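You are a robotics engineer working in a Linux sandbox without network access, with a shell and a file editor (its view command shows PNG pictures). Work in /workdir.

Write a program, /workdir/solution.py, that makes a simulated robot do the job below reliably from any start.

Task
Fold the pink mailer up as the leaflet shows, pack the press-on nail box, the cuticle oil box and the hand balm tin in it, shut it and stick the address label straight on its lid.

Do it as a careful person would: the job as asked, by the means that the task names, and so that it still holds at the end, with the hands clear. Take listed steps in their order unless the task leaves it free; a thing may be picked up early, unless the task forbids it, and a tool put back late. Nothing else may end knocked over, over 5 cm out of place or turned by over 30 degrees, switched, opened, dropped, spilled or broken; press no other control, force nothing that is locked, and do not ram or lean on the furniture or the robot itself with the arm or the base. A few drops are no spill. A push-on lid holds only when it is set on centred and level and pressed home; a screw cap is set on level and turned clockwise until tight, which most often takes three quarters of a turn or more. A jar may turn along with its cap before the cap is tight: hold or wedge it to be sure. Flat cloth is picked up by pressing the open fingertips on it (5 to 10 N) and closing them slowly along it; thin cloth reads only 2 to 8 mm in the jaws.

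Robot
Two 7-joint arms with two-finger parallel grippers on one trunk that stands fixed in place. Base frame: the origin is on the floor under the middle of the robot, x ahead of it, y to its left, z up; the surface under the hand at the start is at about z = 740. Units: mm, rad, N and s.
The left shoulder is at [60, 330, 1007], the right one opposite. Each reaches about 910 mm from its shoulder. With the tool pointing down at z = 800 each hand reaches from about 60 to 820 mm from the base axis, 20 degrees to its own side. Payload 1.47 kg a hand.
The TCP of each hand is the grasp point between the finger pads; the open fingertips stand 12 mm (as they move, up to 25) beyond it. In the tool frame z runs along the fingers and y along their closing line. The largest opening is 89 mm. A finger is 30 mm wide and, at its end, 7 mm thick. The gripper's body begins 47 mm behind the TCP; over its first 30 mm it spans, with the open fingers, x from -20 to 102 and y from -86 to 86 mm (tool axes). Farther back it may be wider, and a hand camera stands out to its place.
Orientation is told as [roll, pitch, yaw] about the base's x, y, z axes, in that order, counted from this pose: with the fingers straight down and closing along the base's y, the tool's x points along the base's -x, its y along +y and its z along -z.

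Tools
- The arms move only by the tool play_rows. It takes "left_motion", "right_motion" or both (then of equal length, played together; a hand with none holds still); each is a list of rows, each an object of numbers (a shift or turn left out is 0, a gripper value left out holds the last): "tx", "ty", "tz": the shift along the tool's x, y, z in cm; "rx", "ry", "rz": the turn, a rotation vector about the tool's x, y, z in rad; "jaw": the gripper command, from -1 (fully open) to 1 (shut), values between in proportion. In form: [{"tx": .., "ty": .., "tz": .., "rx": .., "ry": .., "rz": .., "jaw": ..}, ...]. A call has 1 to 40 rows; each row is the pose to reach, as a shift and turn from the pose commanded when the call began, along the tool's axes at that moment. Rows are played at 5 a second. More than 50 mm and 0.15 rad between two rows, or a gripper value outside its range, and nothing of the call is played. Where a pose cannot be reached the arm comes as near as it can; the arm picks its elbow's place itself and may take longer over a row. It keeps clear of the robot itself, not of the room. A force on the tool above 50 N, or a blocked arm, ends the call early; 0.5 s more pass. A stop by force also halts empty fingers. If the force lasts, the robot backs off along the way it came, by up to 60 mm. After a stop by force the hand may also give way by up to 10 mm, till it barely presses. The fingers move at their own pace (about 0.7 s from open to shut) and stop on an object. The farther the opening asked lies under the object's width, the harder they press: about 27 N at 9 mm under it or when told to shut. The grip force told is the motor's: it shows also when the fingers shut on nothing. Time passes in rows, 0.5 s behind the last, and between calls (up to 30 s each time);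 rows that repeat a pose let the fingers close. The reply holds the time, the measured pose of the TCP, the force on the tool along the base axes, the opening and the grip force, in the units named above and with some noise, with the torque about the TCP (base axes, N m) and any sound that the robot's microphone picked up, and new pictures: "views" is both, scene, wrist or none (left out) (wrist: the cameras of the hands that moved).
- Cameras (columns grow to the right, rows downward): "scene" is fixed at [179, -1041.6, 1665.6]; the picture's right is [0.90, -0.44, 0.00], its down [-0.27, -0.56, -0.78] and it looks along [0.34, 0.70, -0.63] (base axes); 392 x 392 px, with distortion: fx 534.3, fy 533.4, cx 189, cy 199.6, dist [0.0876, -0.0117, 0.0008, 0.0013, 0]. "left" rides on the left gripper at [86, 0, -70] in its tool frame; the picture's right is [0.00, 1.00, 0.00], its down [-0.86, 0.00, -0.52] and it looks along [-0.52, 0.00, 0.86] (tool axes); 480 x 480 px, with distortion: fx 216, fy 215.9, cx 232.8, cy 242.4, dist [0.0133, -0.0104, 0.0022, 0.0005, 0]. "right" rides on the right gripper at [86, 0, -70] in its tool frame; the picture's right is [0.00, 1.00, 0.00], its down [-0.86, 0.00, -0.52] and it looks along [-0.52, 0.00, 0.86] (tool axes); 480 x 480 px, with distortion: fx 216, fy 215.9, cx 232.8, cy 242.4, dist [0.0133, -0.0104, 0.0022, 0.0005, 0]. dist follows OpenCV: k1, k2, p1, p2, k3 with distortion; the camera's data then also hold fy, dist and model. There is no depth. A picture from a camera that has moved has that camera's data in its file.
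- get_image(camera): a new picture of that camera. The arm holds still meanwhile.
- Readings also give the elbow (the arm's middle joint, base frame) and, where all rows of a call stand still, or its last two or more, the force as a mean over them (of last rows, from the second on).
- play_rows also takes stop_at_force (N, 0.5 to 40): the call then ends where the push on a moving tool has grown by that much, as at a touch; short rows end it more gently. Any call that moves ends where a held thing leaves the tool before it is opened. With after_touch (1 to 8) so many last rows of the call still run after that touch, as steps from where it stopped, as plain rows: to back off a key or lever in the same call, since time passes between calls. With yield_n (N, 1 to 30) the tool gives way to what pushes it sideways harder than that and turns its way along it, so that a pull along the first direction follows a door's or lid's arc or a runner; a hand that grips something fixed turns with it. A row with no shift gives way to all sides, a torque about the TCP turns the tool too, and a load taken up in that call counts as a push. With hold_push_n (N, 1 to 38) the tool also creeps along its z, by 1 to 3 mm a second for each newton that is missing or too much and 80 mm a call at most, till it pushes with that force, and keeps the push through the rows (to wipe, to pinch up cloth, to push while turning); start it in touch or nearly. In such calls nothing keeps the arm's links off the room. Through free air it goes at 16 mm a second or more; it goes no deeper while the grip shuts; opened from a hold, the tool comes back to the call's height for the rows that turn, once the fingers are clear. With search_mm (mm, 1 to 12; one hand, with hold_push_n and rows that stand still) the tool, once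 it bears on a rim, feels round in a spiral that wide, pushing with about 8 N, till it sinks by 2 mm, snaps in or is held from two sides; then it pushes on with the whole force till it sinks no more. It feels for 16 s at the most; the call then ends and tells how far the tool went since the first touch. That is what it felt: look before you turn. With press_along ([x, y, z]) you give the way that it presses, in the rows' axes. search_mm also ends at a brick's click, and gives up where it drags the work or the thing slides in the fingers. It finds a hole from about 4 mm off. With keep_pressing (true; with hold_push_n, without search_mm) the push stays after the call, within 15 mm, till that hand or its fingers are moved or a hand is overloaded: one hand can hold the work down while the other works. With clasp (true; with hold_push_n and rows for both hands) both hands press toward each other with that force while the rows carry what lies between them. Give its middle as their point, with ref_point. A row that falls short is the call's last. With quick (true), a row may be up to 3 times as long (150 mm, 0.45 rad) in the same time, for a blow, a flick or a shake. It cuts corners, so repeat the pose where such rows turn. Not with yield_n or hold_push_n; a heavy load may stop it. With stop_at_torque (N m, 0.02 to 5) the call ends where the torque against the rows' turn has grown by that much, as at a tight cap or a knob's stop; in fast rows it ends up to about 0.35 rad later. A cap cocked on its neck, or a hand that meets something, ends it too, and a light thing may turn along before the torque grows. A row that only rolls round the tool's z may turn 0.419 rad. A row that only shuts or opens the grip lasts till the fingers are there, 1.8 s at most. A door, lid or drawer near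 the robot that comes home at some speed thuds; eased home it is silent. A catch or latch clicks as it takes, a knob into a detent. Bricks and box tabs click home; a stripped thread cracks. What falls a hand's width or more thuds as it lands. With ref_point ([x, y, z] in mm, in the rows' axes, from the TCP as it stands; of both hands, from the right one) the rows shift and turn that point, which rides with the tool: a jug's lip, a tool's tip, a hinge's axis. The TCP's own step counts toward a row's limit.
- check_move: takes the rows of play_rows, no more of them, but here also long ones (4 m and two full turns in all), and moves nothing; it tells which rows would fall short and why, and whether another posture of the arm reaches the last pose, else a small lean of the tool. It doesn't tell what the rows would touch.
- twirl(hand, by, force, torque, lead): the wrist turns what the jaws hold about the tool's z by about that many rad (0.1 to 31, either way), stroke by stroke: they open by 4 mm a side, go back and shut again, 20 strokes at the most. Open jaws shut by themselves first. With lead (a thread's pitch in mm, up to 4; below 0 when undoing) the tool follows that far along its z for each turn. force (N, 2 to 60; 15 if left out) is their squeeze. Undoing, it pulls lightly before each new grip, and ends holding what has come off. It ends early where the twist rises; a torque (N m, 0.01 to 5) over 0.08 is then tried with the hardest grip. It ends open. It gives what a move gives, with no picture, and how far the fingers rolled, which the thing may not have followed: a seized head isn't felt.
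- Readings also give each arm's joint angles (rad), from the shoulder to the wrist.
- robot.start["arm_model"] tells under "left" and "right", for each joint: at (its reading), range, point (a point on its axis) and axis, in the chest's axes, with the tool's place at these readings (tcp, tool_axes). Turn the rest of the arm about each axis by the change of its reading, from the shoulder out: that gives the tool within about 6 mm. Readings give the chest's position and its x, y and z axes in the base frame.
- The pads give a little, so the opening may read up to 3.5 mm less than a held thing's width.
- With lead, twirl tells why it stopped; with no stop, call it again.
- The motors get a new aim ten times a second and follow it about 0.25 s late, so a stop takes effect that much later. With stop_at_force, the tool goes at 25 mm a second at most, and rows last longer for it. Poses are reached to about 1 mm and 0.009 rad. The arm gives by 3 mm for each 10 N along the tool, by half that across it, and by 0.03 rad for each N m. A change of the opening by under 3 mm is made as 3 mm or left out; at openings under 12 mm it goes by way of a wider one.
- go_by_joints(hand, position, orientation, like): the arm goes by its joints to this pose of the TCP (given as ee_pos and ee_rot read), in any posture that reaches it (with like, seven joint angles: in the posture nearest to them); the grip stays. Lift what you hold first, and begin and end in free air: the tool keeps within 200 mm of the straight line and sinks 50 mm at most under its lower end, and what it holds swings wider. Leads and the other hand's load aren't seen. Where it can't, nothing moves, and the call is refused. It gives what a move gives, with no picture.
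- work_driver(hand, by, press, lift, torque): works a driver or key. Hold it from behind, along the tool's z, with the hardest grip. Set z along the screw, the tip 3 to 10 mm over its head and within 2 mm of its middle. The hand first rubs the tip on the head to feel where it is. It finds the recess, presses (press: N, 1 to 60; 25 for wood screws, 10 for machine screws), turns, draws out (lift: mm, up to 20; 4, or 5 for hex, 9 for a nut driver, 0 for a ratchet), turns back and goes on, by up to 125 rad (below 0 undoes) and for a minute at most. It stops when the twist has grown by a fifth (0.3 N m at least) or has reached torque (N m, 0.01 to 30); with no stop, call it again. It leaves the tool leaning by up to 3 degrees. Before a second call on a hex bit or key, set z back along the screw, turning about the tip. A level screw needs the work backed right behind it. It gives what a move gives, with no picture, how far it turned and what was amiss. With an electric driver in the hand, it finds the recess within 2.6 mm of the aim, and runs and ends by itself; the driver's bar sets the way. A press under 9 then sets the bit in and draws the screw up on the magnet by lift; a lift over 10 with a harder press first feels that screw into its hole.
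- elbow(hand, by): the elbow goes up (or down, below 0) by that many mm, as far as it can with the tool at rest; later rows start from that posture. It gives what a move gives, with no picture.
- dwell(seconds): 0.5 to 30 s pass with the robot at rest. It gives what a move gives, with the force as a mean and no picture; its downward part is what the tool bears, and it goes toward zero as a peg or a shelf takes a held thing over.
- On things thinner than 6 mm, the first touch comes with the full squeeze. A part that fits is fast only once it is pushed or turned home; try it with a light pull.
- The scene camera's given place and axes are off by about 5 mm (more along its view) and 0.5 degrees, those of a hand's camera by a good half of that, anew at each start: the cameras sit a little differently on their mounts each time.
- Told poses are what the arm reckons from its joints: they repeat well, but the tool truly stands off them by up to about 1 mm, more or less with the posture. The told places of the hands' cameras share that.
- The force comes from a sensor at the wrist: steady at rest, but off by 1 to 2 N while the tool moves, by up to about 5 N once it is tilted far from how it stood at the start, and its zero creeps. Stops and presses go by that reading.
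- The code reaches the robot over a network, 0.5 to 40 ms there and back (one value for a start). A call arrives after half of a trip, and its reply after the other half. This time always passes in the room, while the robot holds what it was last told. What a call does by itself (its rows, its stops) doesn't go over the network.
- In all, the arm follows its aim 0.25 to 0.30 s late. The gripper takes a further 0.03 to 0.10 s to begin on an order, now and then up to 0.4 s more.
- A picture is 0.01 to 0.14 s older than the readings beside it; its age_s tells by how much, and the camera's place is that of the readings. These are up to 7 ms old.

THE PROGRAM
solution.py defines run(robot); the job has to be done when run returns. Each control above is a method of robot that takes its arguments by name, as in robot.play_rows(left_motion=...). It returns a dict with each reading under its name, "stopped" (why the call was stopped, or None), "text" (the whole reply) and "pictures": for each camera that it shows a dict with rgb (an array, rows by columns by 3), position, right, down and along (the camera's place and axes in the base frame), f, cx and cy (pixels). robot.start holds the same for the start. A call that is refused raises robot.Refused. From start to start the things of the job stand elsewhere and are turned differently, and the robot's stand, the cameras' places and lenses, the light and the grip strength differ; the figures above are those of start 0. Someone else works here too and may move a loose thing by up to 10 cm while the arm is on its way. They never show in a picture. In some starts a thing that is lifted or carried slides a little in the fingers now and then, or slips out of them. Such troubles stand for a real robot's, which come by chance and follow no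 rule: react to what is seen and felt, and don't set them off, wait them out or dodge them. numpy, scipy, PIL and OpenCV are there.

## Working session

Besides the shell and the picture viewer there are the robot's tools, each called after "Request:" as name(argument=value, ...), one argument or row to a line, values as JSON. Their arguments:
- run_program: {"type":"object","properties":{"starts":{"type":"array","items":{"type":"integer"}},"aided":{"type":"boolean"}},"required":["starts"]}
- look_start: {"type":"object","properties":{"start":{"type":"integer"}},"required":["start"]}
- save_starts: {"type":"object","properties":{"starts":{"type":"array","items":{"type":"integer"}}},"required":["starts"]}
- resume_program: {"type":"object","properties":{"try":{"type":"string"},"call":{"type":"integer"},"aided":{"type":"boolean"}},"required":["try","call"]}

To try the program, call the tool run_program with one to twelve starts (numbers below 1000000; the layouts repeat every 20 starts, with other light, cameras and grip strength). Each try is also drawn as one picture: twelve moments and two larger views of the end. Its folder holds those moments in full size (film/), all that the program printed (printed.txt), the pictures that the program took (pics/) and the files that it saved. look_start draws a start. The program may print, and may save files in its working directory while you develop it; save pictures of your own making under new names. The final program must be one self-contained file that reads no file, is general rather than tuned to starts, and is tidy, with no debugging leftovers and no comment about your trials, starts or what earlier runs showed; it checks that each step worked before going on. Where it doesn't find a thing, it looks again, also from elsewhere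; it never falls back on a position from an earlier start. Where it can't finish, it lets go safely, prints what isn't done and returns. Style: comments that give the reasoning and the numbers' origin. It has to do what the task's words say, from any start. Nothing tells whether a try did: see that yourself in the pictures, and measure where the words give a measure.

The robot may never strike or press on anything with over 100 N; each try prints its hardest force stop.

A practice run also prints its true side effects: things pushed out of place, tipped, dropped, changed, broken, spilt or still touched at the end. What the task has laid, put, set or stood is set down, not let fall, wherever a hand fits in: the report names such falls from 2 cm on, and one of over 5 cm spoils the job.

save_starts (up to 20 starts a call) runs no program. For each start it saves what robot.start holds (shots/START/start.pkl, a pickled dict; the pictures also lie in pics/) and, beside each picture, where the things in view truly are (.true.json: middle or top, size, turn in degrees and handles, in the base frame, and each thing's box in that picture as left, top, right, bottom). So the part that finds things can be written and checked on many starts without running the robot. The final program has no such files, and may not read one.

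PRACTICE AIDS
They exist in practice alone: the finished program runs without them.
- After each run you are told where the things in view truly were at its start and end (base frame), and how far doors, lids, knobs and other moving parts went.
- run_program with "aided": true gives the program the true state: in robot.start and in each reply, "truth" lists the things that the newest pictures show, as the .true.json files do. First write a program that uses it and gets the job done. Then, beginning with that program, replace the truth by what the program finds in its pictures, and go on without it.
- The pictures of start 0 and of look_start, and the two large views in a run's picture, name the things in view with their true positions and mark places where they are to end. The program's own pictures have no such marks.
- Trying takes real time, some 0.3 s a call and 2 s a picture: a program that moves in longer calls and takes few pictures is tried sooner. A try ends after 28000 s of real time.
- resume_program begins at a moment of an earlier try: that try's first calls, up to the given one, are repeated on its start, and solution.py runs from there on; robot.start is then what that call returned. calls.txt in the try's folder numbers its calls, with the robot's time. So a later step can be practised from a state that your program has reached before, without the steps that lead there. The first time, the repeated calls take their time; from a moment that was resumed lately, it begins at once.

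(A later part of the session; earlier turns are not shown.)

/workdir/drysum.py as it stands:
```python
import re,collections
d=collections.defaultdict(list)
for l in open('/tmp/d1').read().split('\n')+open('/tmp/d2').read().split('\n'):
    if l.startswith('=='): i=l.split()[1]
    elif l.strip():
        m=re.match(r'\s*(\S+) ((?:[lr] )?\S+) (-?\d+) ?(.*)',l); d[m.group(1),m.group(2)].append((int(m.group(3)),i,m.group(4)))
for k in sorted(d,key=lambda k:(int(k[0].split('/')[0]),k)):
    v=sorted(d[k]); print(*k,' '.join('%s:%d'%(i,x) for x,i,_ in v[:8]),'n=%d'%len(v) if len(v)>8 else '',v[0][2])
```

```bash
cd /workdir; cat src/e_fold.py
```

```text
# ---------------------------------------------------------------- folding the tray
# A crease that is bent and let go keeps only about 0.57 of (bend - 10 degrees), so every panel is
# bent far past the angle at which it is to stay. All poses are worked out in the mailer's frame.

HELD_CARD = (1.5, 5.0)                           # the opening with one layer of card in the jaws
FLAPS = [(-223, 223, -60, 60)]                   # room that the side panels take while they lie flat
BLANK = FLAPS + [(-150, 150, -118, 118), (-136, 136, 118, 225), (-83, 83, 225, 283)]
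# Corners of the shut fingers' end, from its middle: the pads, and the ribs on their backs.
FINGER_END = np.array([(i * x, j * y, z) for x, y, z in ((15, 6, 0), (8, 12.6, -7.5))
                       for i in (-1, 1) for j in (-1, 1)])


def holds(arms, side, limits=HELD_CARD):
    return limits[0] < arms.gap(side) < limits[1]


def against(point, normal, R):
    """Shut fingers that just touch the face of the card whose middle is at `point`."""
    return tips_at(point + normal * (MID + (-(FINGER_END @ R.T) @ normal).max()), R, 0)


def push_to_edge(bench):
    """Flat card can't be picked off the table, so slide the blank until its front wall overhangs
    the edge by 34 mm. Fingertips pressed on it slip as readily as it does; instead they stand on the
    table in the two corners behind the side panels, which also turns it square."""
    arms = bench.arms

    def behind(frame, room, w):
        # The lean lifts the cameras over the feeder.
        return {s: arms.eased(s, frame(tips_at((s * 174, 62 + room, w), aim((s * 0.12, 0, -1), s * X), 0)))
                for s in NAME}

    def paths(*stops):
        return {s: [stop[s] for stop in stops] for s in NAME}

    for attempt in range(6):
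        box, goal = bench.box, bench.roomiest(BLANK, [bench.edge + 84], (0, bench.mailer["y"]))
        shift, turn = goal.origin - box.origin, goal.yaw - box.yaw
        if shift[0] > -6 and abs(turn) < 4:
            return
        arms.fly(behind(box, 8, 120))
        bench.see_mailer([LEFT, RIGHT])
        if np.linalg.norm(bench.box.origin - box.origin) > 5:
            continue
        arms.play(paths(behind(box, 8, 3.5)))
        n = int(np.hypot(np.linalg.norm(shift), 3 * turn) / 8) + 2
        way = [behind(Frame(box.origin + shift * t, box.yaw + turn * t), 0, 2.5) for t in np.linspace(0, 1, n)]
        arms.play(paths(*[behind(box, 8, 2.5)] * 4, *way, way[-1]), hold_push_n=4)
        arms.play(paths(behind(goal, 5, 10), behind(goal, 5, 120)))
        bench.mailer.update(x=goal.origin[0], y=goal.origin[1], yaw=goal.yaw)
        bench.see_mailer([LEFT, RIGHT])
    raise Trouble("the blank could not be slid to the table's edge")


def wall_grip(side, gap=0):
    """Jaws 26 mm deep on the upright front wall. The hand tilts 20 degrees to its own side, so that
    both hands fit on the wall."""
    return tips_at((side * 31, -WALL_V, 35.5), aim((-side * np.tan(np.radians(20)), 0, -1), side * X), gap)


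def take_wall(bench, side):
    """Grip the front wall from above, which also draws it upright, and free the other hand."""
    arms = bench.arms
    if bench.holder == side:
        return
    bench.inspect(side, 270, {"front": 25})
    if bench.mailer["front"] < 50:
        raise Trouble("the front wall does not stand up")
    arms.fly({side: bench.box(wall_grip(side, 70)).backed(60)})
    arms.move(side, bench.box(wall_grip(side, 70)))
    arms.move(side, *[bench.box(wall_grip(side, gap)) for gap in (55, 40, 25, 10, 0, 0, 0)])
    if not holds(arms, side, (1.5, 8)):
        raise Trouble("the front wall could not be gripped")
    if bench.holder:
        let_go(bench, bench.holder)
    bench.holder, bench.mailer["front"] = side, 88.0


def let_go(bench, side):
    bench.arms.grip(side, 25, rows=4)
    bench.arms.move(side, bench.arms.at[side].backed(70))


def pin(bench, side, u, v):
    """Hold the card down with the shut fingertips, leaning out of the other hand's way."""
    pose = bench.arms.eased(side, bench.box(tips_at((u, v, 12), aim((-0.4 * side, -0.3, -1), side * X), 0)))
    bench.arms.fly({side: pose.raised(35)})
    bench.arms.move(side, pose)
    bench.arms.press(side, 25, keep=True)


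def wall_push(side, u, wall):
    """Shut fingers under the front wall, 40 mm from its crease. They lean by 32 degrees, so up to
    58 the wall's edge rides on them, and from there on their tips push its face."""
    c, s = cos_sin(wall)
    along, outward = vec(0, -c, s), vec(0, -s, -c)
    crease, R = vec(u, -WALL_V, MID), aim((0, np.tan(np.radians(32)), -1), -side * X)
    if wall > 58:
        return against(crease + along * 40, outward, R)
    back = np.cross(X, R[:, 2])
    return tips_at(crease + along * 58.5 + outward * MID - back * 12.6 + R[:, 2] * 30, R, 0)


def raise_front_wall(bench):
    """One hand pins the floor. The other reaches under the overhanging wall and pushes it over to
    135 degrees, which leaves it at 65. Then it can be taken from above."""
    arms = bench.arms
    push_to_edge(bench)
    # The farther hand pushes, on the far part of the wall: a nearer arm would have to fold up.
    # The pin stands in line with the push, or the blank would turn about it.
    box, side = bench.box, LEFT if bench.mailer["y"] < 0 else RIGHT
    u = np.clip(box.origin[1] - side * 60, -60, 60)
    under = box(wall_push(side, u, -10))
    bench.hover(side, 90, 0)
    pin(bench, -side, u, 35)
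    arms.fly({side: under.shifted(box.way(0, -40, 70))})
    path = [box(wall_push(side, u, a)) for a in (*range(-10, 136, 5), 135, *range(120, 59, -15))]
    arms.move(side, under.shifted(box.way(0, -30, 0)), *path, path[-1].backed(70))
    arms.move(-side, arms.at[-side].backed(50))
    for hand in (side, -side):
        bench.hover(hand, 270)
    bench.mailer["front"] = 65.0
    take_wall(bench, LEFT)


def crease_back_wall(bench):
    """The long lid hangs on the back wall and would give first, so the crease is made from the other
    side: the lid is pinned and the floor swung over the back wall by the front wall, to 145 degrees,
    where the ears meet the side panels. Set down again, the wall stands at about 60 degrees."""
    arms = bench.arms
    take_wall(bench, LEFT)
    arms.ease(LEFT)
    bench.see_mailer([RIGHT, LEFT], {"front": 5})
    grip = bench.box.local(arms.at[LEFT]).turned(-X, vec(0, -WALL_V, MID), 90 - bench.mailer["front"])
    # Near enough for the hand to reach over, with the crease on the table and clear of the leaflet.
    x = np.clip(400, bench.edge - 40, bench.edge + 20)
    here = bench.roomiest(BLANK, [x], (x, np.clip(bench.mailer["y"], -60, 20)), tall=[(-223, 223, 60, 165)])

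    def swung(box, floor, wall, lift=0.0):
        return box(grip.turned(-X, vec(0, -WALL_V, MID), wall - 90)
                   .turned(-X, vec(0, WALL_V, MID), floor)).raised(lift)

    def wall(floor):
        return np.interp(floor, (0, 100, 145), (90, -10, -25))      # keeps the hand nearly upright

    bench.slide(LEFT, here)
    # From 25 degrees on, a lid that an earlier swing has left standing lies low enough to be pinned.
    arms.move(LEFT, *[swung(here, a, wall(a)) for a in range(5, 26, 5)])
    pin(bench, RIGHT, 60, 180)
    arms.move(LEFT, *[swung(here, a, wall(a)) for a in range(30, 121, 5)])
    # Past the upright the crease can no longer skid through under the hand, and the pin can go.
    away = arms.at[RIGHT].backed(30)
    arms.move(RIGHT, away, away.shifted(here.way(150, -20, 120)))
    arms.move(LEFT, *[swung(here, a, wall(a), -1) for a in (*range(125, 146, 5), 145, 145)])
    there = place_for_ears(bench, RIGHT)
    arms.move(LEFT, *[swung(here, a, wall(a), (145 - a) / 6) for a in range(140, 99, -5)],
              swung(there, 95, -10, 8),
              *[swung(there, a, max(-10, 90 - 1.25 * a), min(8, a / 10)) for a in range(90, -1, -5)])
    bench.mailer.update(x=there.origin[0], y=there.origin[1], back=60.0)
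    if not holds(arms, LEFT):
        raise Trouble("the front wall slipped out of the fingers")
    bench.inspect(RIGHT, 25, {"back": 10, "lid": 4, "front": 4}, spread=True)
    if bench.mailer["back"] < 50:
        raise Trouble("the back wall does not stand up")


def tray_xs(bench):
    """From where the whole floor lies on the table to a little behind that."""
    return bench.edge + np.arange(65, 131, 5.0)


def place_for_ears(bench, side):
    """The right hand needs room by the feeder; the left one for getting under the left panel later."""
    if side == RIGHT:
        return bench.roomiest(FLAPS, tray_xs(bench), (450, -40), tall=[(0, 290, -110, 90), (0, 265, 90, 145)])
    return bench.roomiest(FLAPS, tray_xs(bench), (450, -80), low=[(-255, 0, -40, 10)])


def ear_push(side, end, wall, ear, lean, out=34, up=22, forward=0):
    """Shut fingers behind the ear of that wall, `out` from its crease and `up` along the wall."""
    c, s = cos_sin(wall)
    along, inward = vec(0, end * c, s), vec(0, -end * s, c)
    c, s = cos_sin(ear)
    point = vec(side * EAR_U, end * WALL_V, MID) + along * up + (side * X * c + inward * s) * out
    R = aim(-Z - side * X * np.tan(np.radians(lean)) + Y * np.tan(np.radians(forward)), -Y)
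    return against(point, side * X * s - inward * c, R)


def fold_ears(bench, side):
    """Sweep both ears of one side round to 170 degrees, which leaves them at about 85. The hand
    comes back the same way, so that it doesn't brush them open."""
    arms = bench.arms
    take_wall(bench, -side)
    bench.slide(-side, place_for_ears(bench, side))
    bench.inspect(side, 25, {"back": 5, "lid": 4, "front": 4}, spread=True)
    box, wall = bench.box, bench.mailer["back"]
    sweep = (*range(-10, 171, 12), 170, *range(150, 69, -20))

    def front(ear):
        return arms.eased(side, box(ear_push(side, FRONT, 90, ear, 15)))

    def back(ear):
        # The hand starts out sideways to get in under the wing, and ends leaning away from the lid.
        return box(ear_push(side, BACK, wall, ear, np.interp(ear, (45, 100), (40, 15)),
                            np.interp(ear, (0, 60), (42, 34)), np.interp(ear, (0, 60), (22, 18)),
                            np.interp(ear, (45, 100), (0, 10 + max(0, wall - 65)))))

    arms.fly({side: front(-20).raised(70)})
    arms.move(side, front(-20), *map(front, sweep), front(70).raised(60))
    beside = back(-15).shifted(box.way(side * 32, 0, 25))
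    arms.move(side, beside.shifted(box.way(0, -60, 30)), beside, back(-15))
    arms.move(side, *map(back, sweep), back(70).shifted(box.way(side * 30, -30, 60)))
    bench.mailer.update({("front ear", side): 85.0, ("back ear", side): 85.0})
    bench.inspect(side, 25, {"back": 5, "lid": 4, "front": 4}, spread=True)


def square_walls(bench):
    """A side panel only rolls over ears whose walls stand upright. The left fingertips press on
    the left ears' top edges and draw the back wall up by them; the right hand then takes the tips
    of both right ears in one grip, which holds both walls and the whole tray."""
    arms, box = bench.arms, bench.box

    def over_ears(w):
        return box(tips_at((-96, 28, w), aim((0.15, 0.035, -1), -X), 60))

    def round_ears(u, w, gap):
        return box(tips_at((u, 0, w), aim((0, 0.12, -1), -Y), gap))

    bench.hover(LEFT, 270, 60)
    arms.fly({LEFT: over_ears(90)})
    arms.move(LEFT, over_ears(66))
    arms.press(LEFT, 5)
    arms.move(LEFT, arms.at[LEFT].shifted(box.way(0, -30, -6)), step=2.6, hold_push_n=6)
    arms.press(LEFT, 14, keep=True)
    let_go(bench, RIGHT)
    bench.hover(RIGHT, 25, 30, spread=True)
    arms.fly({RIGHT: round_ears(97, 90, 30)})
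    arms.move(RIGHT, round_ears(97, 9, 30))
    arms.move(RIGHT, *[round_ears(u, 9, 0) for u in np.linspace(97, EAR_U, 6)])
    if not holds(arms, RIGHT):
        raise Trouble("the right ears could not be gripped")
    arms.move(LEFT, arms.at[LEFT].shifted(box.way(-10, 0, 40)))
    bench.mailer.update({"back": 89.0, "front": 88.0, ("front ear", RIGHT): 90.0, ("back ear", RIGHT): 90.0})


# The fingertips' way round a side panel: u, w, the hand's lean and its opening. Shut fingers raise
# the panel; from the top on the outer finger backs the outer wall while the inner one draws the
# panel's far half over the ears and down.
ROLL = [(206, 9.5, 45, 0), (182, 54, 45, 0), (144, 81, 45, 0), (114.6, 81, 52, 25), (94, 68.5, 52, 46),
        (81.7, 54, 35, 47), (80.4, 40.3, 20, 41), (84, 33, 10, 31), (85, 24, 4, 29), (86, 16, 0, 30)]


def roll_side(bench, side):
    """Roll a side panel over the ears until its tabs click into the floor, and keep hold of it."""
    arms = bench.arms
    bench.inspect(side, 25, {"back": 3, "lid": 4, "front": 3}, spread=True)
    box, held = bench.box, arms.at[-side]

    def at(u, w, lean, gap):
        c, s = cos_sin(lean)
        return box(tips_at((side * u, -15, w), aim((-side * s, 0, -c), -Y), gap))

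    # The other hand tips the tray by 5.5 degrees: the panel's end rises 30 mm, room for the fingers.
    tipped = held.turned(box.way(0, -side, 0), box.point(-side * OUTER_U, 0, 0), 5.5)
    arms.fly({side: at(262, 90, 45, 0)})
    arms.play({side: [at(262, 60, 45, 0), at(226, 9.5, 45, 0), at(*ROLL[0]), at(*ROLL[0])],
               -side: [tipped, tipped, tipped, held]})
    arms.heard = ""
    arms.move(side, *[at(*key) for key in between(ROLL, 4)])
    # A pinch bends the inner wall home; the tabs drop into their slots as the jaws ease off.
    for u in (EAR_U - 5, *[EAR_U] * 4):
        arms.move(side, *[at(u, 14, 0, 0)] * 8)
        if "click" in arms.heard and holds(arms, side, (7, 12)):
            bench.mailer.update({("outer", side): 90.0, ("top", side): 81.0, ("inner", side): 99.0,
                                 ("front ear", side): 90.0, ("back ear", side): 90.0})
            arms.grip(-side, 30, rows=4)
            arms.move(-side, arms.at[-side].raised(85))
            return
        arms.move(side, *[at(u, 14, 0, 36)] * 4)
    raise Trouble(f"the {NAME[side]} wall did not lock")


def fold_right_ears(bench):
    fold_ears(bench, RIGHT)


def fold_left_ears(bench):
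    fold_ears(bench, LEFT)


def roll_left_side(bench):
    square_walls(bench)
    roll_side(bench, LEFT)


def roll_right_side(bench):
    # The right hand works from far out, so it needs room beside or before the feeder.
    bench.slide(LEFT, bench.roomiest([(-100, 223, -60, 60)], tray_xs(bench), (450, 40),
                                     tall=[(0, 370, -130, 45)], low=[(0, 255, -60, 60)]))
    roll_side(bench, RIGHT)
```

```bash
cd /workdir; cat src/f_pack.py src/g_shut.py src/h_label.py
```

```text
# ---------------------------------------------------------------- packing
# The goods lie side by side within 70 mm of the middle, which leaves room for the lid's wings. For
# each: u and v where it is lowered, and the hand's turn, which keeps it off the walls and the lid.

PLACES = {NAILS: (-34, 2, 0), OIL: (25, 4, 0), TIN: (45, 0, 55)}
LEANING = rot(Y, -8) @ DOWN                      # leans the hand away from the standing lid
TIP_HEIGHT = 5.0                                 # fingertips above a thing's underside
TRAY_HEIGHT = 62.0


def place_tray(bench):
    """Slide the tray to where it stays, with room for the left hand to pick and for the right hand
    to lie level with the label, and let go of it."""
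    goal = bench.roomiest([(-100, 100, -60, 60)], tray_xs(bench), (450, -60),
                          tall=[(0, 400, -70, 20), (0, 190, -100, 90)], low=[(-270, 100, -130, 130)])
    bench.slide(RIGHT, goal)
    bench.arms.grip(RIGHT, 30, rows=4)
    bench.arms.move(RIGHT, bench.arms.at[RIGHT].raised(85))
    bench.hover(RIGHT, 270)


def grasp(bench, good):
    """The grasp across the thing, of the possible turns the one that keeps the fingers clearest of
    its neighbours and the camera off the lid, and otherwise needs the least turning later."""
    model, box = bench.things[good], bench.box
    others = np.vstack([block.border(there) for block, there in bench.things.items() if block is not good])

    def pose(yaw):
        return tips_at(frame_of(model).point(0, 0, TIP_HEIGHT), rot(Z, yaw) @ LEANING, good.width)

    def cost(yaw):
        p, R, _ = pose(yaw)
        beside = np.abs((others - p) @ R)[:, :2] - (15, good.width / 2 + 20)
        u, v, _ = box.R.T @ (p + R @ vec(86, 0, -70) - box.origin)
        to_lid = np.hypot(max(abs(u) - 135, 0), v - 61)
        return yaw + 100 * max(5 - beside.max(1).min(), 0) + 100 * max(45 - to_lid, 0)

    yaws = np.arange(30, 330, 10) if good.round else np.arange((model["yaw"] - 25) % 180 + 25, 330, 180)
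    return pose(min(yaws, key=cost))


def locate(bench, good):
    """Find the thing again from straight above. If it has been moved, look wider from higher up."""
    for height, span in ((110, 40), (260, 200), (330, 350)):
        bench.arms.fly({LEFT: grasp(bench, good).raised(height).opened(min(good.width + 30, OPEN))})
        before = frame_of(bench.things[good]).origin
        if bench.find(good, bench.look(LEFT), span):
            return height == 110 and np.linalg.norm(frame_of(bench.things[good]).origin - before) < 15
    raise Trouble(f"the {good.name} was not found")


def pick(bench, good):
    """Take the thing off the table, and tell if that worked."""
    arms = bench.arms
    if not locate(bench, good):
        return False
    pose = grasp(bench, good).opened(good.width + 14)
    arms.fly({LEFT: pose.raised(good.height + 8)})
    if not arms.move(LEFT, pose, stop_at_force=5):
        # 4 mm under its width is about the lightest grip that these jaws have.
        if abs(arms.grip(LEFT, good.width - 4) - good.width) < 3.6:
            return True
        arms.grip(LEFT, good.width + 14)
    arms.move(LEFT, arms.at[LEFT].raised(60))
    return False


def put_in(bench, good):
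    """Carry the thing low over the table and round the lid, lift it over the side wall and set it
    down by touch."""
    arms = bench.arms
    u, v, turn = PLACES[good]

    def at(u, v, w, turn=turn):
        R = rot(Z, 90 + turn) @ LEANING
        return bench.box(tips_at((u, v, w + TIP_HEIGHT), R, good.width)).opened(None)

    arms.carrying = True
    lifted = arms.at[LEFT].raised(30)
    arms.move(LEFT, lifted, lifted.shifted(bench.box.way(min(-260 - bench.box.local(lifted).p[0], 0), 0, 0)))
    arms.fly({LEFT: at(-260, -10, 30, max(turn, 30))})
    bench.see_mailer([RIGHT])
    over = TRAY_HEIGHT + 20
    arms.move(LEFT, at(-175, -5, over), at(u, v - 4, over), at(u, v, 35))
    if arms.reading(LEFT, "finger_force") < 4:
        raise Slipped()
    arms.move(LEFT, at(u, v, -2), stop_at_force=3)
    arms.carrying = False
    arms.grip(LEFT, good.width + 6, rows=4)
    arms.move(LEFT, arms.at[LEFT].shifted(bench.box.way(0, -5, 85)))


def close_up(bench):
    """Push the two boxes together to the left: the fingers' room between them is needed for the tin."""
    def at(u, w):
        return bench.box(against(vec(u - MID, 0, w), X, aim((0.3, 0.14, -1), -Y)))

    start, end = PLACES[OIL][0] + OIL.width / 2 + 6, NAILS.width + OIL.width - 69
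    bench.arms.move(LEFT, *[at(start, 90)] * 3, at(start, 10))
    bench.arms.move(LEFT, at(end, 10), at(end + 5, 10), step=5)
    bench.arms.move(LEFT, at(end + 5, 100))


def packed(bench, good, views):
    """Is the thing seen inside the tray?"""
    middle = dict(zip("xyz", bench.box.point(0, 0, CARD)), yaw=0.0)
    seen, score = search(views, good.shape, middle, good.colour, middle["z"] + good.height, 80,
                         [0] if good.round else range(-90, 90, 10), cell=2)
    u, v, _ = bench.box.R.T @ (frame_of(seen).origin - bench.box.origin)
    inside = score > 0.25 and abs(u) < 80 and abs(v) < 50
    if inside:
        bench.things[good] = seen
    return inside


def pack_goods(bench):
    arms, angles = bench.arms, {"back": 2, "lid": 4}
    place_tray(bench)
    bench.inspect(LEFT, 25, angles)
    for good in GOODS:
        for attempt in range(7):
            if attempt == 0 or arms.at[LEFT].p[2] > bench.box.origin[2] + 200:
                bench.hover(LEFT, 25)
            if not pick(bench, good):
                continue
            try:
                put_in(bench, good)
                if good is OIL:
                    close_up(bench)
            except Slipped:
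                arms.carrying = False
                bench.things[good].update(zip("xy", arms.at[LEFT].p))
                arms.move(LEFT, arms.at[LEFT].raised(90))
            if packed(bench, good, bench.inspect(LEFT, 25, angles)[:1]):
                break
        else:
            raise Trouble(f"the {good.name} could not be packed")


# ---------------------------------------------------------------- shutting

LID_AT = vec(0, 61.5, 60.3)                      # the lid's crease, with the back wall upright
LID_LENGTH = LID_V - BACK_V


def slanted(side):
    """Fingers pointing in and down from that side, closing across the standing lid."""
    return aim((-side, 0, -1), side * X)


def wing_sweep(side, wing):
    """Shut fingers behind a wing of the standing lid, 32 mm from its crease."""
    c, s = cos_sin(wing)
    return against(vec(side * (WING_U + 32 * c), LID_AT[1] - 32 * s, 128), vec(side * s, c, 0), slanted(side))


def wing_pinch(side, wing):
    """Open jaws with one finger on the wing and the other behind the lid, ready to squeeze."""
    c, s = cos_sin(wing)
    turn = rot(Z, side * np.interp(wing, (100, 150), (25, 0)))
    R, across, normal = turn @ slanted(side), turn @ Y, vec(side * s, c, 0)
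    front = vec(side * (WING_U + 26 * c), LID_AT[1] - 26 * s, 122) + normal * (MID + 15 * abs(R[:, 0] @ normal))
    gap = (LID_AT[1] + np.interp(wing, (100, 150), (18, 4)) - front[1]) / across[1]
    return tips_at(front + across * gap / 2, R, gap)


def flap_sweep(side, flap):
    """Shut fingers behind the tuck flap of the standing lid, 34 mm from its crease."""
    c, s = cos_sin(flap)
    point = LID_AT + vec(side * 10, 0.5 - 34 * s, LID_LENGTH + 34 * c)
    return against(point, vec(0, c, s), aim(-Z, side * X))


def closing_side(bench):
    """The hand on whose side the mailer stands has the reach to work over its middle."""
    return LEFT if bench.mailer["y"] > 0 else RIGHT


def crease_lid(bench):
    """Fold the tuck flap and both wings far enough to stay inside the walls. The mailer is light,
    so one hand always holds the lid. A wing is swept round and then squeezed flat, which leaves it
    at 103 degrees; that squeeze is also the hold while the other hand folds the second wing."""
    arms, side = bench.arms, closing_side(bench)
    bench.hover(LEFT, 270)
    bench.inspect(side, 270, {"back": 2, "lid": 4})
    box = bench.box

    def fold_wing(s):
        arms.fly({s: box(wing_sweep(s, -25)).shifted(box.way(s * 60, 0, 60))})
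        path = [box(wing_sweep(s, a)) for a in (-25, *range(-10, 150, 12), 150, 150, *range(130, 59, -20))]
        arms.move(s, *path, path[-1].shifted(box.way(s * 50, 0, 50)))
        arms.fly({s: box(wing_pinch(s, 65)).backed(70)})
        arms.move(s, *[box(wing_pinch(s, a)) for a in (65, *range(72, 161, 8))],
                  *[box(tips_at((s * (WING_U - 24), LID_AT[1] - 2, 122), slanted(s), 0))] * 5)
        if not holds(arms, s, (3.5, 12)):
            raise Trouble("the lid's wing could not be squeezed flat")

    hold = box(tips_at((-side * 74, LID_AT[1], 112), slanted(-side), 0))
    arms.fly({-side: hold.backed(90).opened(40)})
    arms.move(-side, hold.opened(40))
    arms.grip(-side, 0)
    if not holds(arms, -side):
        raise Trouble("the lid could not be gripped")

    path = [box(flap_sweep(side, a)) for a in (-20, *range(-10, 161, 10), 160, *range(140, 39, -20))]
    arms.move(side, arms.at[side].raised(90))
    arms.fly({side: path[0].raised(50)})
    arms.move(side, *path, path[-1].raised(30), path[-1].shifted(box.way(side * 150, 30, 60)))

    fold_wing(side)
    arms.grip(-side, 30, rows=4)
    arms.move(-side, hold.backed(90).opened(30))
    fold_wing(-side)
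    release = {s: [box(wing_pinch(s, a)) for a in range(160, 79, -20)] for s in NAME}
    arms.play({s: path + [path[-1].backed(70)] for s, path in release.items()})
    bench.mailer.update({"flap": 78.0, ("wing", LEFT): 103.0, ("wing", RIGHT): 103.0})


def cage(side, lid, flap, out):
    """Jaws over the crease between lid and tuck flap, with the lid `lid` degrees short of shut: the
    rear fingertip is on the lid, the front one on the flap, `out` from the crease."""
    c, s = cos_sin(lid)
    crease, normal = vec(side * 10, 59.5 - LID_LENGTH * c, LID_AT[2] + LID_LENGTH * s), vec(0, s, c)
    tilt = rot(X, -0.7 * max(0, lid - flap / 2))
    c, s = cos_sin(lid - flap)
    front = crease + vec(0, -c, s) * out + vec(0, s, c) * MID
    gap = (MID - (front - crease) @ normal) / (tilt @ Y @ normal)
    return tips_at(front + tilt @ Y * gap / 2, aim(tilt @ -Z, side * X), gap)


def lid_push(side, lid):
    """The rear fingertip on the lid near its front edge, the front one clear of the front wall."""
    c, s = cos_sin(lid)
    front = 59.5 - LID_LENGTH * c - 14
    rear = 59.5 - (LID_LENGTH - 50) * c + MID * s
    w = LID_AT[2] + (LID_LENGTH - 50) * s + MID * c
    return tips_at((side * 10, (front + rear) / 2, w), aim(-Z, side * X), rear - front)


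# How far the lid is short of shut, the flap's fold, and the front finger's place on the flap. The
# flap is bent in past square just while its end passes the front wall.
CLOSING = [(86, 72, 30), (70, 80, 32), (50, 90, 30), (35, 102, 28), (24, 106, 24), (17, 102, 19)]


def shut_lid(bench):
    arms, side = bench.arms, closing_side(bench)
    for s in NAME:
        bench.hover(s, 270)
    for attempt in range(3):
        bench.inspect(side, 270, {"back": 2, "lid": 6, "flap": 8, ("wing", LEFT): 8, ("wing", RIGHT): 8})
        box = bench.box
        over = box(cage(side, 86, 66, 30))
        over = over.opened(over.gap + 16)
        arms.move(side, arms.at[side].raised(50))
        arms.fly({side: over.raised(50)})
        path = [box(cage(side, *key)) for key in (CLOSING[0], *between(CLOSING, 4))]
        arms.move(side, over, *path)
        arms.move(side, *[box(lid_push(side, a)) for a in (14, 11, 8, 6, 4, 2, 1, 0, -1, -2, -3)], stop_at_force=15)
        if arms.measured(side).p[2] < box(lid_push(side, 5)).p[2]:
            arms.move(side, arms.at[side].raised(15), step=5)
            home = box(tips_at((side * 10, -35, LID_AT[2] + 12), aim(-Z, side * X), 0))
            arms.move(side, arms.at[side].raised(20), home.raised(15), home.raised(15), home.raised(15), home)
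            arms.press(side, 8)
            arms.move(side, arms.at[side].raised(10), step=1.5)
            arms.move(side, arms.at[side].raised(60))
            bench.mailer.update({"lid": 90.0, "flap": 90.0, ("wing", LEFT): 90.0, ("wing", RIGHT): 90.0})
            bench.inspect(side, 270, {"lid": 5})
            if bench.mailer["lid"] > 85:
                return
        else:
            # Something stands on a wall. Lifted straight, the jaws would take the mailer with them.
            arms.move(side, *[pose.opened(OPEN) for pose in path[::-2]], over.raised(50).opened(OPEN))
            bench.hover(side, 270)
    raise Trouble("the lid did not stay shut")


# ---------------------------------------------------------------- the label
# The label's frame is like the mailer's: u along its length, v towards the feeder. It is handled as
# three stiff thirds that bend at u = 16 and u = -16. A straight pull would drag the feeder along;
# peeled from its right end it comes off with a few newtons.

THIRD = LABEL.length / 3
BEND = vec(THIRD / 2, 0, 0)
PINCH = vec(34, -27, 0)                          # on the strip that stands out from the feeder
ON_LID = (20, 0, 62.5)                           # the label's middle, as the leaflet shows it


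def label_grip(roll, bend=BEND, gap=0):
    """Level fingers on the label's right third, which is rolled up by `roll` about its bend; the
    bend is then brought to `bend`."""
    return tips_at(PINCH, aim(-X, Y), 0).turned(-Y, BEND, roll).shifted(bend - BEND).opened(gap)


def arc(centre_u, radius, deg):
    c, s = cos_sin(deg)
    return vec(centre_u + radius * c, 0, radius * s)


def hanging_label_shape(model):
    """The label hanging from the fingers, with its thirds sloping down by three angles."""
    frame, ends = frame_of(model), [BEND + arc(0, THIRD, model["held"]), BEND]
    for slope in (model["middle"], model["free"]):
        ends.append(ends[-1] - arc(0, THIRD, slope))
    ends, half = np.array(ends) @ frame.R.T + frame.origin, frame.way(0, LABEL.width / 2, 0)
    return [vec(a - half, a + half, b + half, b - half) for a, b in zip(ends, ends[1:])]


def peel_label(bench):
    arms = bench.arms
    for attempt in range(4):
        was = frame_of(bench.things[LABEL])
        arms.fly({RIGHT: was(tips_at((0, -10, 120 + 60 * attempt), aim(-Z, Y), 24))})
        views = bench.look(RIGHT)
        if not bench.find(LABEL, views, 200):
            continue
        label = frame_of(bench.things[LABEL])
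        arms.fly({RIGHT: label(label_grip(40, gap=24)).raised(60)})
        views += bench.look(RIGHT)
        model, agreeing = fit(views, LABEL.shape, bench.things[LABEL], dict(x=3, y=3, z=1, yaw=2), WHITE, spacing=4)
        if agreeing < 150:
            continue
        bench.things[LABEL], label = model, frame_of(model)
        beside = label(label_grip(0, gap=24)).backed(35)
        arms.move(RIGHT, beside.raised(50), beside, label(label_grip(0, gap=24)))
        arms.grip(RIGHT, 0)
        arms.carrying = True
        second = arc(-THIRD / 2, THIRD, 40)
        bends = [arc(-THIRD / 2, THIRD, a) for a in np.linspace(0, 40, 13)]
        bends += [second + arc(-THIRD, THIRD, a) for a in np.linspace(0, 40, 13)]
        arms.move(RIGHT, *[label(label_grip(a)) for a in range(4, 41, 4)],
                  *[label(label_grip(40, bend)) for bend in bends])
        arms.move(RIGHT, arms.at[RIGHT].raised(40))
        return
    raise Trouble("the label was not found")


def stick_label(bench):
    arms = bench.arms
    bench.hover(LEFT, 270)
    peel_label(bench)
    box = bench.box
    lid = Frame(box.point(*ON_LID), box.yaw)
    arms.fly({RIGHT: lid(label_grip(10, BEND + 70 * Z)), LEFT: lid(tips_at((-30, 0, 150), aim(-Z, -X), 60))})
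    model = dict(zip("xyz", lid.point(0, 0, 70)), yaw=lid.yaw, held=10.0, middle=22.0, free=30.0)
    model, agreeing = fit(bench.look(LEFT), hanging_label_shape, model,
                          dict(x=4, y=4, yaw=5, middle=10, free=10), WHITE, spacing=4)
    # Lay the hand's path so that the label as it really hangs, not as it was meant to, lands square.
    seen = Frame((model["x"], model["y"], lid.origin[2]), model["yaw"])

    def laying(roll, bend):
        return lid(seen.local(lid(label_grip(roll, bend))))

    def dab(u, v, w, gap=0):
        return lid(tips_at((u, v, w), aim((0.35, 0, -1), -X), gap))

    # The free end touches first; the bend then swings down about it, so that the label lies flat.
    arms.play({RIGHT: [laying(10, arc(-48, 63.8, 26) + 6 * Z)], LEFT: [dab(-THIRD, 0, 70)]})
    arms.move(RIGHT, *[laying(np.interp(a, (3, 26), (40, 10)), arc(-48, 63.8, a)) for a in range(26, -1, -2)])
    arms.move(LEFT, dab(-THIRD, 0, 5))
    arms.press(LEFT, 10, keep=True)
    arms.carrying = False
    arms.grip(RIGHT, 8, rows=4)
    away = arms.at[RIGHT].backed(35)
    arms.move(RIGHT, away, step=8)
    arms.move(RIGHT, away.backed(40).raised(120))
    # Dab each third down, in the middle and with parted fingertips along both edges.
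    depth = lid.local(arms.measured(LEFT)).p[2] - lid.local(dab(-THIRD, 0, 0)).p[2] - 2
    arms.move(LEFT, arms.at[LEFT].raised(10), step=1.5)
    for gap in (0, 36):
        arms.move(LEFT, *[dab(u, 0, w, gap) for u in (-THIRD, 0, THIRD) for w in (12, 12, 4, depth, depth, depth, 12)])
    arms.move(LEFT, arms.at[LEFT].raised(110))
    model = dict(zip("xyz", lid.origin), yaw=lid.yaw)
    model, agreeing = fit(bench.look(LEFT), LABEL.shape, model, dict(x=5, y=5, yaw=5), WHITE, spacing=4)
```

```bash
cd /workdir; cat src/b_vision.py src/c_models.py; cat dry.sh; cat lc.py; cat /tmp/sub.py
```

```text
# ---------------------------------------------------------------- seeing
# Everything is found the same way. A model is a dict of numbers that a `shape` turns into flat
# faces, with their corners counter-clockwise as seen from outside. It is laid over the hand cameras'
# pictures: first coarsely by its colour, then to a fraction of a pixel by its outline on the table.

class Colour(NamedTuple):
    """A range of hue in degrees with the least saturation; no hue at all stands for white."""
    low: Optional[float] = None
    high: Optional[float] = None
    saturation: float = 0.0


WOOD, WHITE = Colour(18, 37, 0.3), Colour()
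PINK, PURPLE = Colour(-18, 17, 0.16), Colour(-110, -35, 0.22)
YELLOW, TEAL = Colour(36, 60, 0.52), Colour(135, 200, 0.2)


class View:
    """One picture of a hand camera. `mount` is that camera's shift (mm) and turn (degrees) from
    its told place, in its own axes; all views of one camera share the array."""

    def __init__(self, picture, mount):
        self.camera, self.mount = picture, mount
        self.position = np.asarray(picture["position"], float)
        self.axes = np.array([picture["right"], picture["down"], picture["along"]], float)
        self.rgb = cv2.GaussianBlur(np.asarray(picture["rgb"], np.float32), (0, 0), 0.7)
        self.rgb[int(picture["cy"] + 0.69 * picture["f"]):] = 1     # the gripper's own white body
        r, g, b = self.rgb.transpose(2, 0, 1)
        self.chroma = r - (g + b) / 2 + 0.866j * (g - b)
        self.hue = np.degrees(np.angle(self.chroma))
        self.value = self.rgb.max(2)
        self.saturation = 1 - self.rgb.min(2) / np.maximum(self.value, 1)

    def mask(self, colour):
        if colour.low is None:
            return (self.saturation < 0.24) & (self.value > 0.62 * np.percentile(self.value, 99.5))
        return (((self.hue - colour.low) % 360 < colour.high - colour.low)
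                & (self.saturation > colour.saturation) & (self.value > 50))

    def votes(self, colour):
        """1 on the colour, -1 on the table, 0 on whatever may hide either."""
        return np.where(self.mask(colour), 1.0, -1.0 * self.mask(WOOD))

    def contrast(self, colour, region):
        """A picture that is low on the thing and high beside it. For a coloured thing it is the
        part of each pixel's colour across the thing's own hue: zero on the thing, on its grey cut
        edges and under glare, whatever the light."""
        if colour.low is None:
            return -self.rgb[..., 2]
        own = np.angle(self.chroma[region].sum())
        return (self.chroma * np.exp(-1j * own)).imag * np.sign(np.sin(np.radians(28) - own))

    def project(self, points):
        q = (points - self.position) @ self.axes.T
        q = q @ cv2.Rodrigues(np.radians(self.mount[3:]))[0].T + self.mount[:3]
        x, y = (q[:, :2] / np.maximum(q[:, 2:], 15)).T
        k1, k2, p1, p2, k3 = self.camera["dist"]
        r2 = np.minimum(x * x + y * y, 2.5)              # the lens formula holds only in the picture
        radial = 1 + r2 * (k1 + r2 * (k2 + r2 * k3))
        xc, yc = np.clip(x, -1.3, 1.3), np.clip(y, -1.3, 1.3)
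        xd = x * radial + 2 * p1 * xc * yc + p2 * (r2 + 2 * xc * xc)
        yd = y * radial + 2 * p2 * xc * yc + p1 * (r2 + 2 * yc * yc)
        f = self.camera["f"]
        return np.c_[f * xd + self.camera["cx"], self.camera.get("fy", f) * yd + self.camera["cy"]]

    def on_plane(self, image, centre, height, half, cell):
        """`image` as it lies on a level plane: rows along x, columns along y, 0 where unseen."""
        steps = np.arange(-half, half + 1) * cell
        x, y = np.meshgrid(centre[0] + steps, centre[1] + steps, indexing="ij")
        points = np.c_[x.ravel(), y.ravel(), np.full(x.size, height)]
        return sample(image, self.project(points).reshape(*x.shape, 2))

    def sees(self, face):
        return np.cross(face, np.roll(face, -1, 0)).sum(0) @ (self.position - face[0]) > 0

    def silhouette(self, faces):
        mask = np.zeros(self.value.shape, np.uint8)
        for face in filter(self.sees, faces):
            cv2.fillPoly(mask, [np.round(self.project(face) * 16).astype(np.int32)], 1, shift=4)
        return mask


def sample(image, pixels):
    pixels = pixels.astype(np.float32)
    return cv2.remap(image.astype(np.float32), pixels[..., 0], pixels[..., 1], cv2.INTER_LINEAR)


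def search(views, shape, model, colour, height, span, yaws, cell=3.0):
    """Slide and turn the model over the plane at `height`. Returns the best model and its score:
    1 if the colour fills its silhouette and there is none around it."""
    centre, best = (model["x"], model["y"]), (-1.0, model)
    corners = np.vstack(shape(model))
    own = int((np.hypot(*(corners[:, :2] - centre).T).max() + 25) / cell)
    half = own + int(span / cell)
    votes = np.array([view.on_plane(view.votes(colour), centre, height, half, cell) for view in views])
    seen = votes.sum(0) / np.maximum(np.abs(votes).sum(0), len(views) ** 0.5)
    eye = views[0].position
    for yaw in yaws:
        inside = np.zeros((2 * own + 1, 2 * own + 1), np.uint8)
        for face in shape({**model, "yaw": yaw}):
            flat = eye + (face - eye) * ((height - eye[2]) / np.minimum(face[:, 2:] - eye[2], -20))
            cv2.fillPoly(inside, [np.round((flat[:, :2] - centre) / cell + own)[:, ::-1].astype(np.int32)], 1)
        ring = cv2.dilate(inside, np.ones((9, 9), np.uint8)) - inside
        weights = (inside / inside.sum() - ring / ring.sum()).astype(np.float32) / 2
        _, score, _, (j, i) = cv2.minMaxLoc(cv2.matchTemplate(seen, weights, cv2.TM_CCORR))
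        if score > best[0]:
            best = score, {**model, "yaw": yaw, "x": centre[0] + (i + own - half) * cell,
                           "y": centre[1] + (j + own - half) * cell}
    return best[1], best[0]


def edge_points(faces, spacing):
    """Points along all edges, as a matrix that makes them from the corners, and one for the edges."""
    rows, first = [], 0
    for face in faces:
        for i, length in enumerate(np.linalg.norm(np.roll(face, -1, 0) - face, axis=1)):
            n = int(length / spacing + 0.7)
            rows += [(first + i, first + (i + 1) % len(face), (k + 0.5) / n) for k in range(n)]
        first += len(face)
    a, b, t = np.array(rows).T
    start, end = np.eye(first)[a.astype(int)], np.eye(first)[b.astype(int)]
    return start + (end - start) * t[:, None], end - start


def find_outline(view, faces, mix, edges, colour, reach):
    """Look up to `reach` pixels to both sides of the model's outline for the true one. Returns which
    edge points have a match, the outward normals and the matches in the picture."""
    corners = np.vstack(faces)
    points = mix @ corners
    pixels = view.project(points)
    along = view.project(points + 0.01 * edges @ corners) - pixels
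    normals = along[:, ::-1] * (1, -1) / np.maximum(np.linalg.norm(along, axis=1), 1e-9)[:, None]
    silhouette, own = view.silhouette(faces), view.mask(colour)
    cover = sample(silhouette, pixels[:, None] + vec(-1.8, 1.8)[:, None] * normals[:, None])
    normals *= np.where(cover[:, :1] > cover[:, 1:], 1, -1)
    in_sight = mix @ np.repeat([view.sees(face) for face in faces], [len(face) for face in faces]) > 0.5
    in_sight &= (pixels.min(1) > reach + 5) & (pixels.max(1) < len(own) - reach - 5)
    chosen = np.flatnonzero(in_sight & (np.abs(cover[:, 0] - cover[:, 1]) > 0.8))
    if not len(chosen) or not (own & (silhouette > 0)).any():
        return chosen[:0], normals[:0], pixels[:0]
    steps = np.arange(-reach - 6, reach + 6.1, 0.5)
    lines = pixels[chosen, None] + steps[:, None] * normals[chosen, None]
    level = sample(view.contrast(colour, own & (silhouette > 0)), lines)
    inner = sample(own, lines) > 0.5
    outer = sample(~own if colour.low is None else view.mask(WOOD) & ~own, lines) > 0.5

    def beside(a, by):
        return a[:, 12 + by:len(steps) - 12 + by]

    # An edge has the thing within 6 pixels on one side and the table on the other. The fingers and
    # the other hand are neither, so what they hide drops out.
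    rise = (beside(level, 2) - beside(level, -2)) * (beside(outer, 5) & beside(outer, 8)
                                                     & (beside(inner, -5) | beside(inner, -11)))
    peak = rise.argmax(1)
    near = np.take_along_axis(np.gradient(level, axis=1), peak[:, None] + np.arange(8, 17), 1)
    near = np.maximum(near - 0.25 * near.max(1, keepdims=True), 0) + 1e-9
    offset = steps[peak + 12] + near @ np.arange(-4, 5) / near.sum(1) / 2
    found = rise.max(1) > 3
    chosen = chosen[found]
    return chosen, normals[chosen], pixels[chosen] + offset[found, None] * normals[chosen]


def fit(views, shape, model, free, colour, mounts=(), spacing=6.0, reaches=(10, 6, 3, 2, 2)):
    """Fit the numbers named in `free` (name: how far off it may be), and the given camera mounts,
    to the outline. Returns the model and the length of outline, in mm a view, that agrees with it."""
    names = list(free)
    spread = np.r_[list(free.values()), [2, 2, 4, 0.3, 0.3, 0.3] * len(mounts)]
    prior = np.r_[[model[name] for name in names], np.zeros(6 * len(mounts))]
    x = np.concatenate([prior[:len(names)], *mounts])

    def applied(x):
        for mount, values in zip(mounts, x[len(names):].reshape(-1, 6)):
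            mount[:] = values
        return {**model, **dict(zip(names, x))}

    def misses(x):
        corners = np.vstack(shape(applied(x)))
        return np.concatenate([((view.project(mix[chosen] @ corners) - pixels) * normals).sum(1)
                               for view, (chosen, normals, pixels) in zip(views, matches)])

    mix, edges = edge_points(shape(model), spacing)
    for reach in reaches:
        faces = shape(applied(x))
        matches = [find_outline(view, faces, mix, edges, colour, reach) for view in views]
        miss = misses(x)
        slopes = np.array([(misses(x + 0.01 * row) - miss) / 0.01 for row in np.eye(len(x))]).T
        step = np.zeros(len(x))
        for scale in np.linspace(reach, 0.2 * reach + 0.2, 6):
            # Neighbouring points share their errors, so each counts as if 2 pixels uncertain.
            weights = 0.25 / (1 + ((miss + slopes @ step) / scale) ** 2)
            step = -np.linalg.solve(slopes.T * weights @ slopes + np.diag(spread ** -2.0),
                                    slopes.T @ (weights * miss) + (x - prior) / spread ** 2)
        x = x + step
    agreeing = (np.abs(misses(x)) < 1.0).sum()
    return applied(x), agreeing * spacing / len(views)


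def likeness(views, faces, colour):
    """How well a silhouette and the patch of that colour under it agree: 1 at best. Walls in deep
    shade take on the table's colour, so only wood in the light counts against it."""
    both = either = 0
    for view in views:
        silhouette, own, wood = view.silhouette(faces) > 0, view.mask(colour), view.mask(WOOD)
        _, patches = cv2.connectedComponents(own.astype(np.uint8))
        own = np.isin(patches, patches[silhouette & own])
        lit = wood & (view.value > 0.75 * np.median(np.append(view.value[wood], 0)))
        both, either = both + (own & silhouette).sum(), either + (own | silhouette & lit).sum()
    return both / max(either, 1)


# ---------------------------------------------------------------- the things
# The mailer's frame: origin on the table under the middle of its floor, u to the right, v towards
# the lid, w up. Sizes are those of the flat blank; creases turn about the middle of the card.

CARD = 2.6
MID = CARD / 2
WALL_V, BACK_V, LID_V = 59.0, 118.0, 232.0       # creases: front and back wall, lid, tuck flap
EAR_U, WING_U = 94.8, 87.5                       # creases of the ears and of the lid's wings
OUTER_U, TOP_U, INNER_U = 98.2, 157.4, 164.0     # the three creases of a double side wall
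FRONT, BACK = -1, 1                              # the sign of v at that end

EAR = [(EAR_U, 61.2), (147, 61.2), (150, 64), (150, 100.3), (124.5, 113.9), (EAR_U, 116.3)]
WING = [(WING_U, 120), (100, 124), (114, 134), (126.3, 149), (137, 168), (137, 208.7), (WING_U, 226)]
FLAP = [(82.6, LID_V), (82.6, 268), (77, 278.5), (66, 285.5)]
INNER = [(INNER_U, 56.2), (221.3, 53.7), (221.3, 41), (224, 39), (224, 21), (221.3, 19)]
FLAT = {"front": 0.0, "back": 0.0, "lid": 0.0, "flap": 0.0,
        **{(part, side): 0.0 for part in ("front ear", "back ear", "outer", "top", "inner", "wing")
           for side in NAME}}


def frame_of(model):
    return Frame((model["x"], model["y"], model["z"]), model["yaw"])


def mailer_shape(model):
    """Both faces of every panel, for a model with the mailer's place and its creases' angles. The
    cut edges are left out: they show the brown flutes and pass for the table."""
    faces = []

    def panel(parent, axis, through, deg, outline):
        R, point = rot(axis, deg), vec(*through, MID)
        placed = parent[0] @ R, parent[0] @ (point - R @ point) + parent[1]
        turn = int(np.sign(cv2.contourArea(np.float32(outline), oriented=True)))
        for w, corners in ((0, outline[::-turn]), (CARD, outline[::turn])):
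            faces.append(np.c_[corners, np.full(len(corners), w)] @ placed[0].T + placed[1])
        return placed

    def strip(u0, u1, v0, v1):
        return np.array([(u0, v0), (u1, v0), (u1, v1), (u0, v1)], float)

    frame = frame_of(model)
    floor = panel((frame.R, frame.origin), Z, (0, 0), 0, strip(-OUTER_U, OUTER_U, -WALL_V, WALL_V))
    front = panel(floor, -X, (0, -WALL_V), model["front"], strip(-EAR_U, EAR_U, -BACK_V, -WALL_V))
    back = panel(floor, X, (0, WALL_V), model["back"], strip(-EAR_U, EAR_U, WALL_V, BACK_V))
    lid = panel(back, X, (0, BACK_V), model["lid"], strip(-WING_U, WING_U, BACK_V, LID_V))
    panel(lid, X, (0, LID_V), model["flap"], np.r_[FLAP, FLAP[::-1] * vec(-1, 1)])
    for s in NAME:
        up, mirror = -s * Y, vec(s, 1)
        outer = panel(floor, up, (s * OUTER_U, 0), model["outer", s], strip(OUTER_U, TOP_U, -60.3, 60.3) * mirror)
        top = panel(outer, up, (s * TOP_U, 0), model["top", s], strip(TOP_U, INNER_U, -56.2, 56.2) * mirror)
        panel(top, up, (s * INNER_U, 0), model["inner", s], np.r_[INNER, INNER[::-1] * vec(1, -1)] * mirror)
        panel(front, up, (s * EAR_U, 0), model["front ear", s], EAR * vec(s, -1))
        panel(back, up, (s * EAR_U, 0), model["back ear", s], EAR * mirror)
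        panel(lid, up, (s * WING_U, 0), model["wing", s], WING * mirror)
    return faces


class Block(NamedTuple):
    """A thing that is an upright prism of one colour; its long side is its u axis."""
    name: str
    colour: Colour
    length: float
    width: float
    height: float
    round: bool = False

    def outline(self):
        if self.round:
            return np.c_[cos_sin(np.arange(0, 360, 18))] * self.width / 2
        return vec((1, 1), (-1, 1), (-1, -1), (1, -1)) * (self.length / 2, self.width / 2)

    def shape(self, model):
        frame = frame_of(model)
        foot = self.outline() @ frame.R[:, :2].T + frame.origin
        top = foot + Z * self.height
        sides = [vec(foot[i - 1], foot[i], top[i], top[i - 1]) for i in range(len(foot))]
        return [top] + (sides if self.height else [])

    def border(self, model):
        """Points all round its top."""
        top = self.shape(model)[0]
        return edge_points([top], 5)[0] @ top


NAILS = Block("press-on nail box", PURPLE, 85, 52, 17)
OIL = Block("cuticle oil box", YELLOW, 80, 26, 20)
TIN = Block("hand balm tin", TEAL, 50, 50, 18, round=True)
GOODS = NAILS, OIL, TIN
LABEL = Block("address label", WHITE, 96, 64, 0)
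FEEDER = Block("label feeder", None, 120, 118, 75)
FEEDER_BEHIND = 51.0                             # from the label's middle to the feeder's
export OMP_NUM_THREADS=1; python3 dry.py 0 1 2 3 4 5 6 7 8 9 > /tmp/d1 & python3 dry.py 10 11 12 13 14 15 16 17 18 19 > /tmp/d2; wait; python3 drysum.py
# lc.py run [from-pattern] [max lines]: compact log
import sys,glob,re
d=sorted(glob.glob('/workdir/runs/'+(sys.argv[1].replace('_','_start') if '_' in sys.argv[1] else sys.argv[1]+'*')))[-1]; t=open(d+'/log.txt').read()
if len(sys.argv)>2: t=t[re.search(sys.argv[2],t).start():]
t=re.sub(r'#\d+ picture \w+\n','',t); out=[]; last={}
for b in re.split(r'\n(?! )',t):
    L=b.split('\n'); h=L[0]
    if h.startswith('#'):
        h=re.sub(r'/(fly|move|grip|press|hover|inspect):\d+',r'/\1',h); h=re.sub(r'^(#\d+) (\w+:\d+/)*(\w+:\d+)',r'\1 \3',h)
        h=h.replace('; the commanded pose is now the measured one','').replace('; the commanded pose now lies on the row\'s line, as far along as the tool got','').replace('the force on the tool changed by as much as was asked','touch').replace('keep_pressing=','keep').replace('hold_push_n','push')
        s=h[:220]
        for l in L[1:]:
            for k,m in re.findall(r'([lr]) (\[[^\]]*\] F\[[^\]]*\] w\S+ q\[[^\]]*\])',l):
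                m=re.sub(r'\[ ','[',re.sub(' +',' ',m)); v=[float(x) for x in re.findall(r'-?[\d.]+',m)[:7]]
                if k not in last or max(abs(a-c) for a,c in zip(v,last[k]))>2.5: s+=' |'+k+m; last[k]=v
            if l.strip().startswith('T'):
                m=re.match(r'\s*T (\([^)]*\)|None) ?(.*)',l); a=dict(x.split('=') for x in m.group(2).split()); a['M']=m.group(1)
                ch={k:v for k,v in a.items() if last.get(k)!=v and v!='None'}; last.update(ch)
                if ch: s+=' T '+' '.join((k+'=' if k!='M' else '')+v for k,v in ch.items())
        out.append(s)
    else: out.append(re.sub(r'(ERR \[[^\]]*\]) [A-Z]+=.*',r'\1',h)[:220])
print('\n'.join(out[:int(sys.argv[3]) if len(sys.argv)>3 else 999]))
def sub(f,a,b,n=1):
    f='/workdir/src/'+f if '/' not in f else f
    s=open(f).read(); assert s.count(a)>=1,(f,a); assert n==0 or s.count(a)==n,(f,a,s.count(a)); open(f,'w').write(s.replace(a,b))
def cut(f,a,b,new):
    """replace from the start of a up to (not including) b"""
    f='/workdir/src/'+f; s=open(f).read(); i=s.index(a); j=s.index(b,i+1) if b else len(s); open(f,'w').write(s[:i]+new+s[j:])
```

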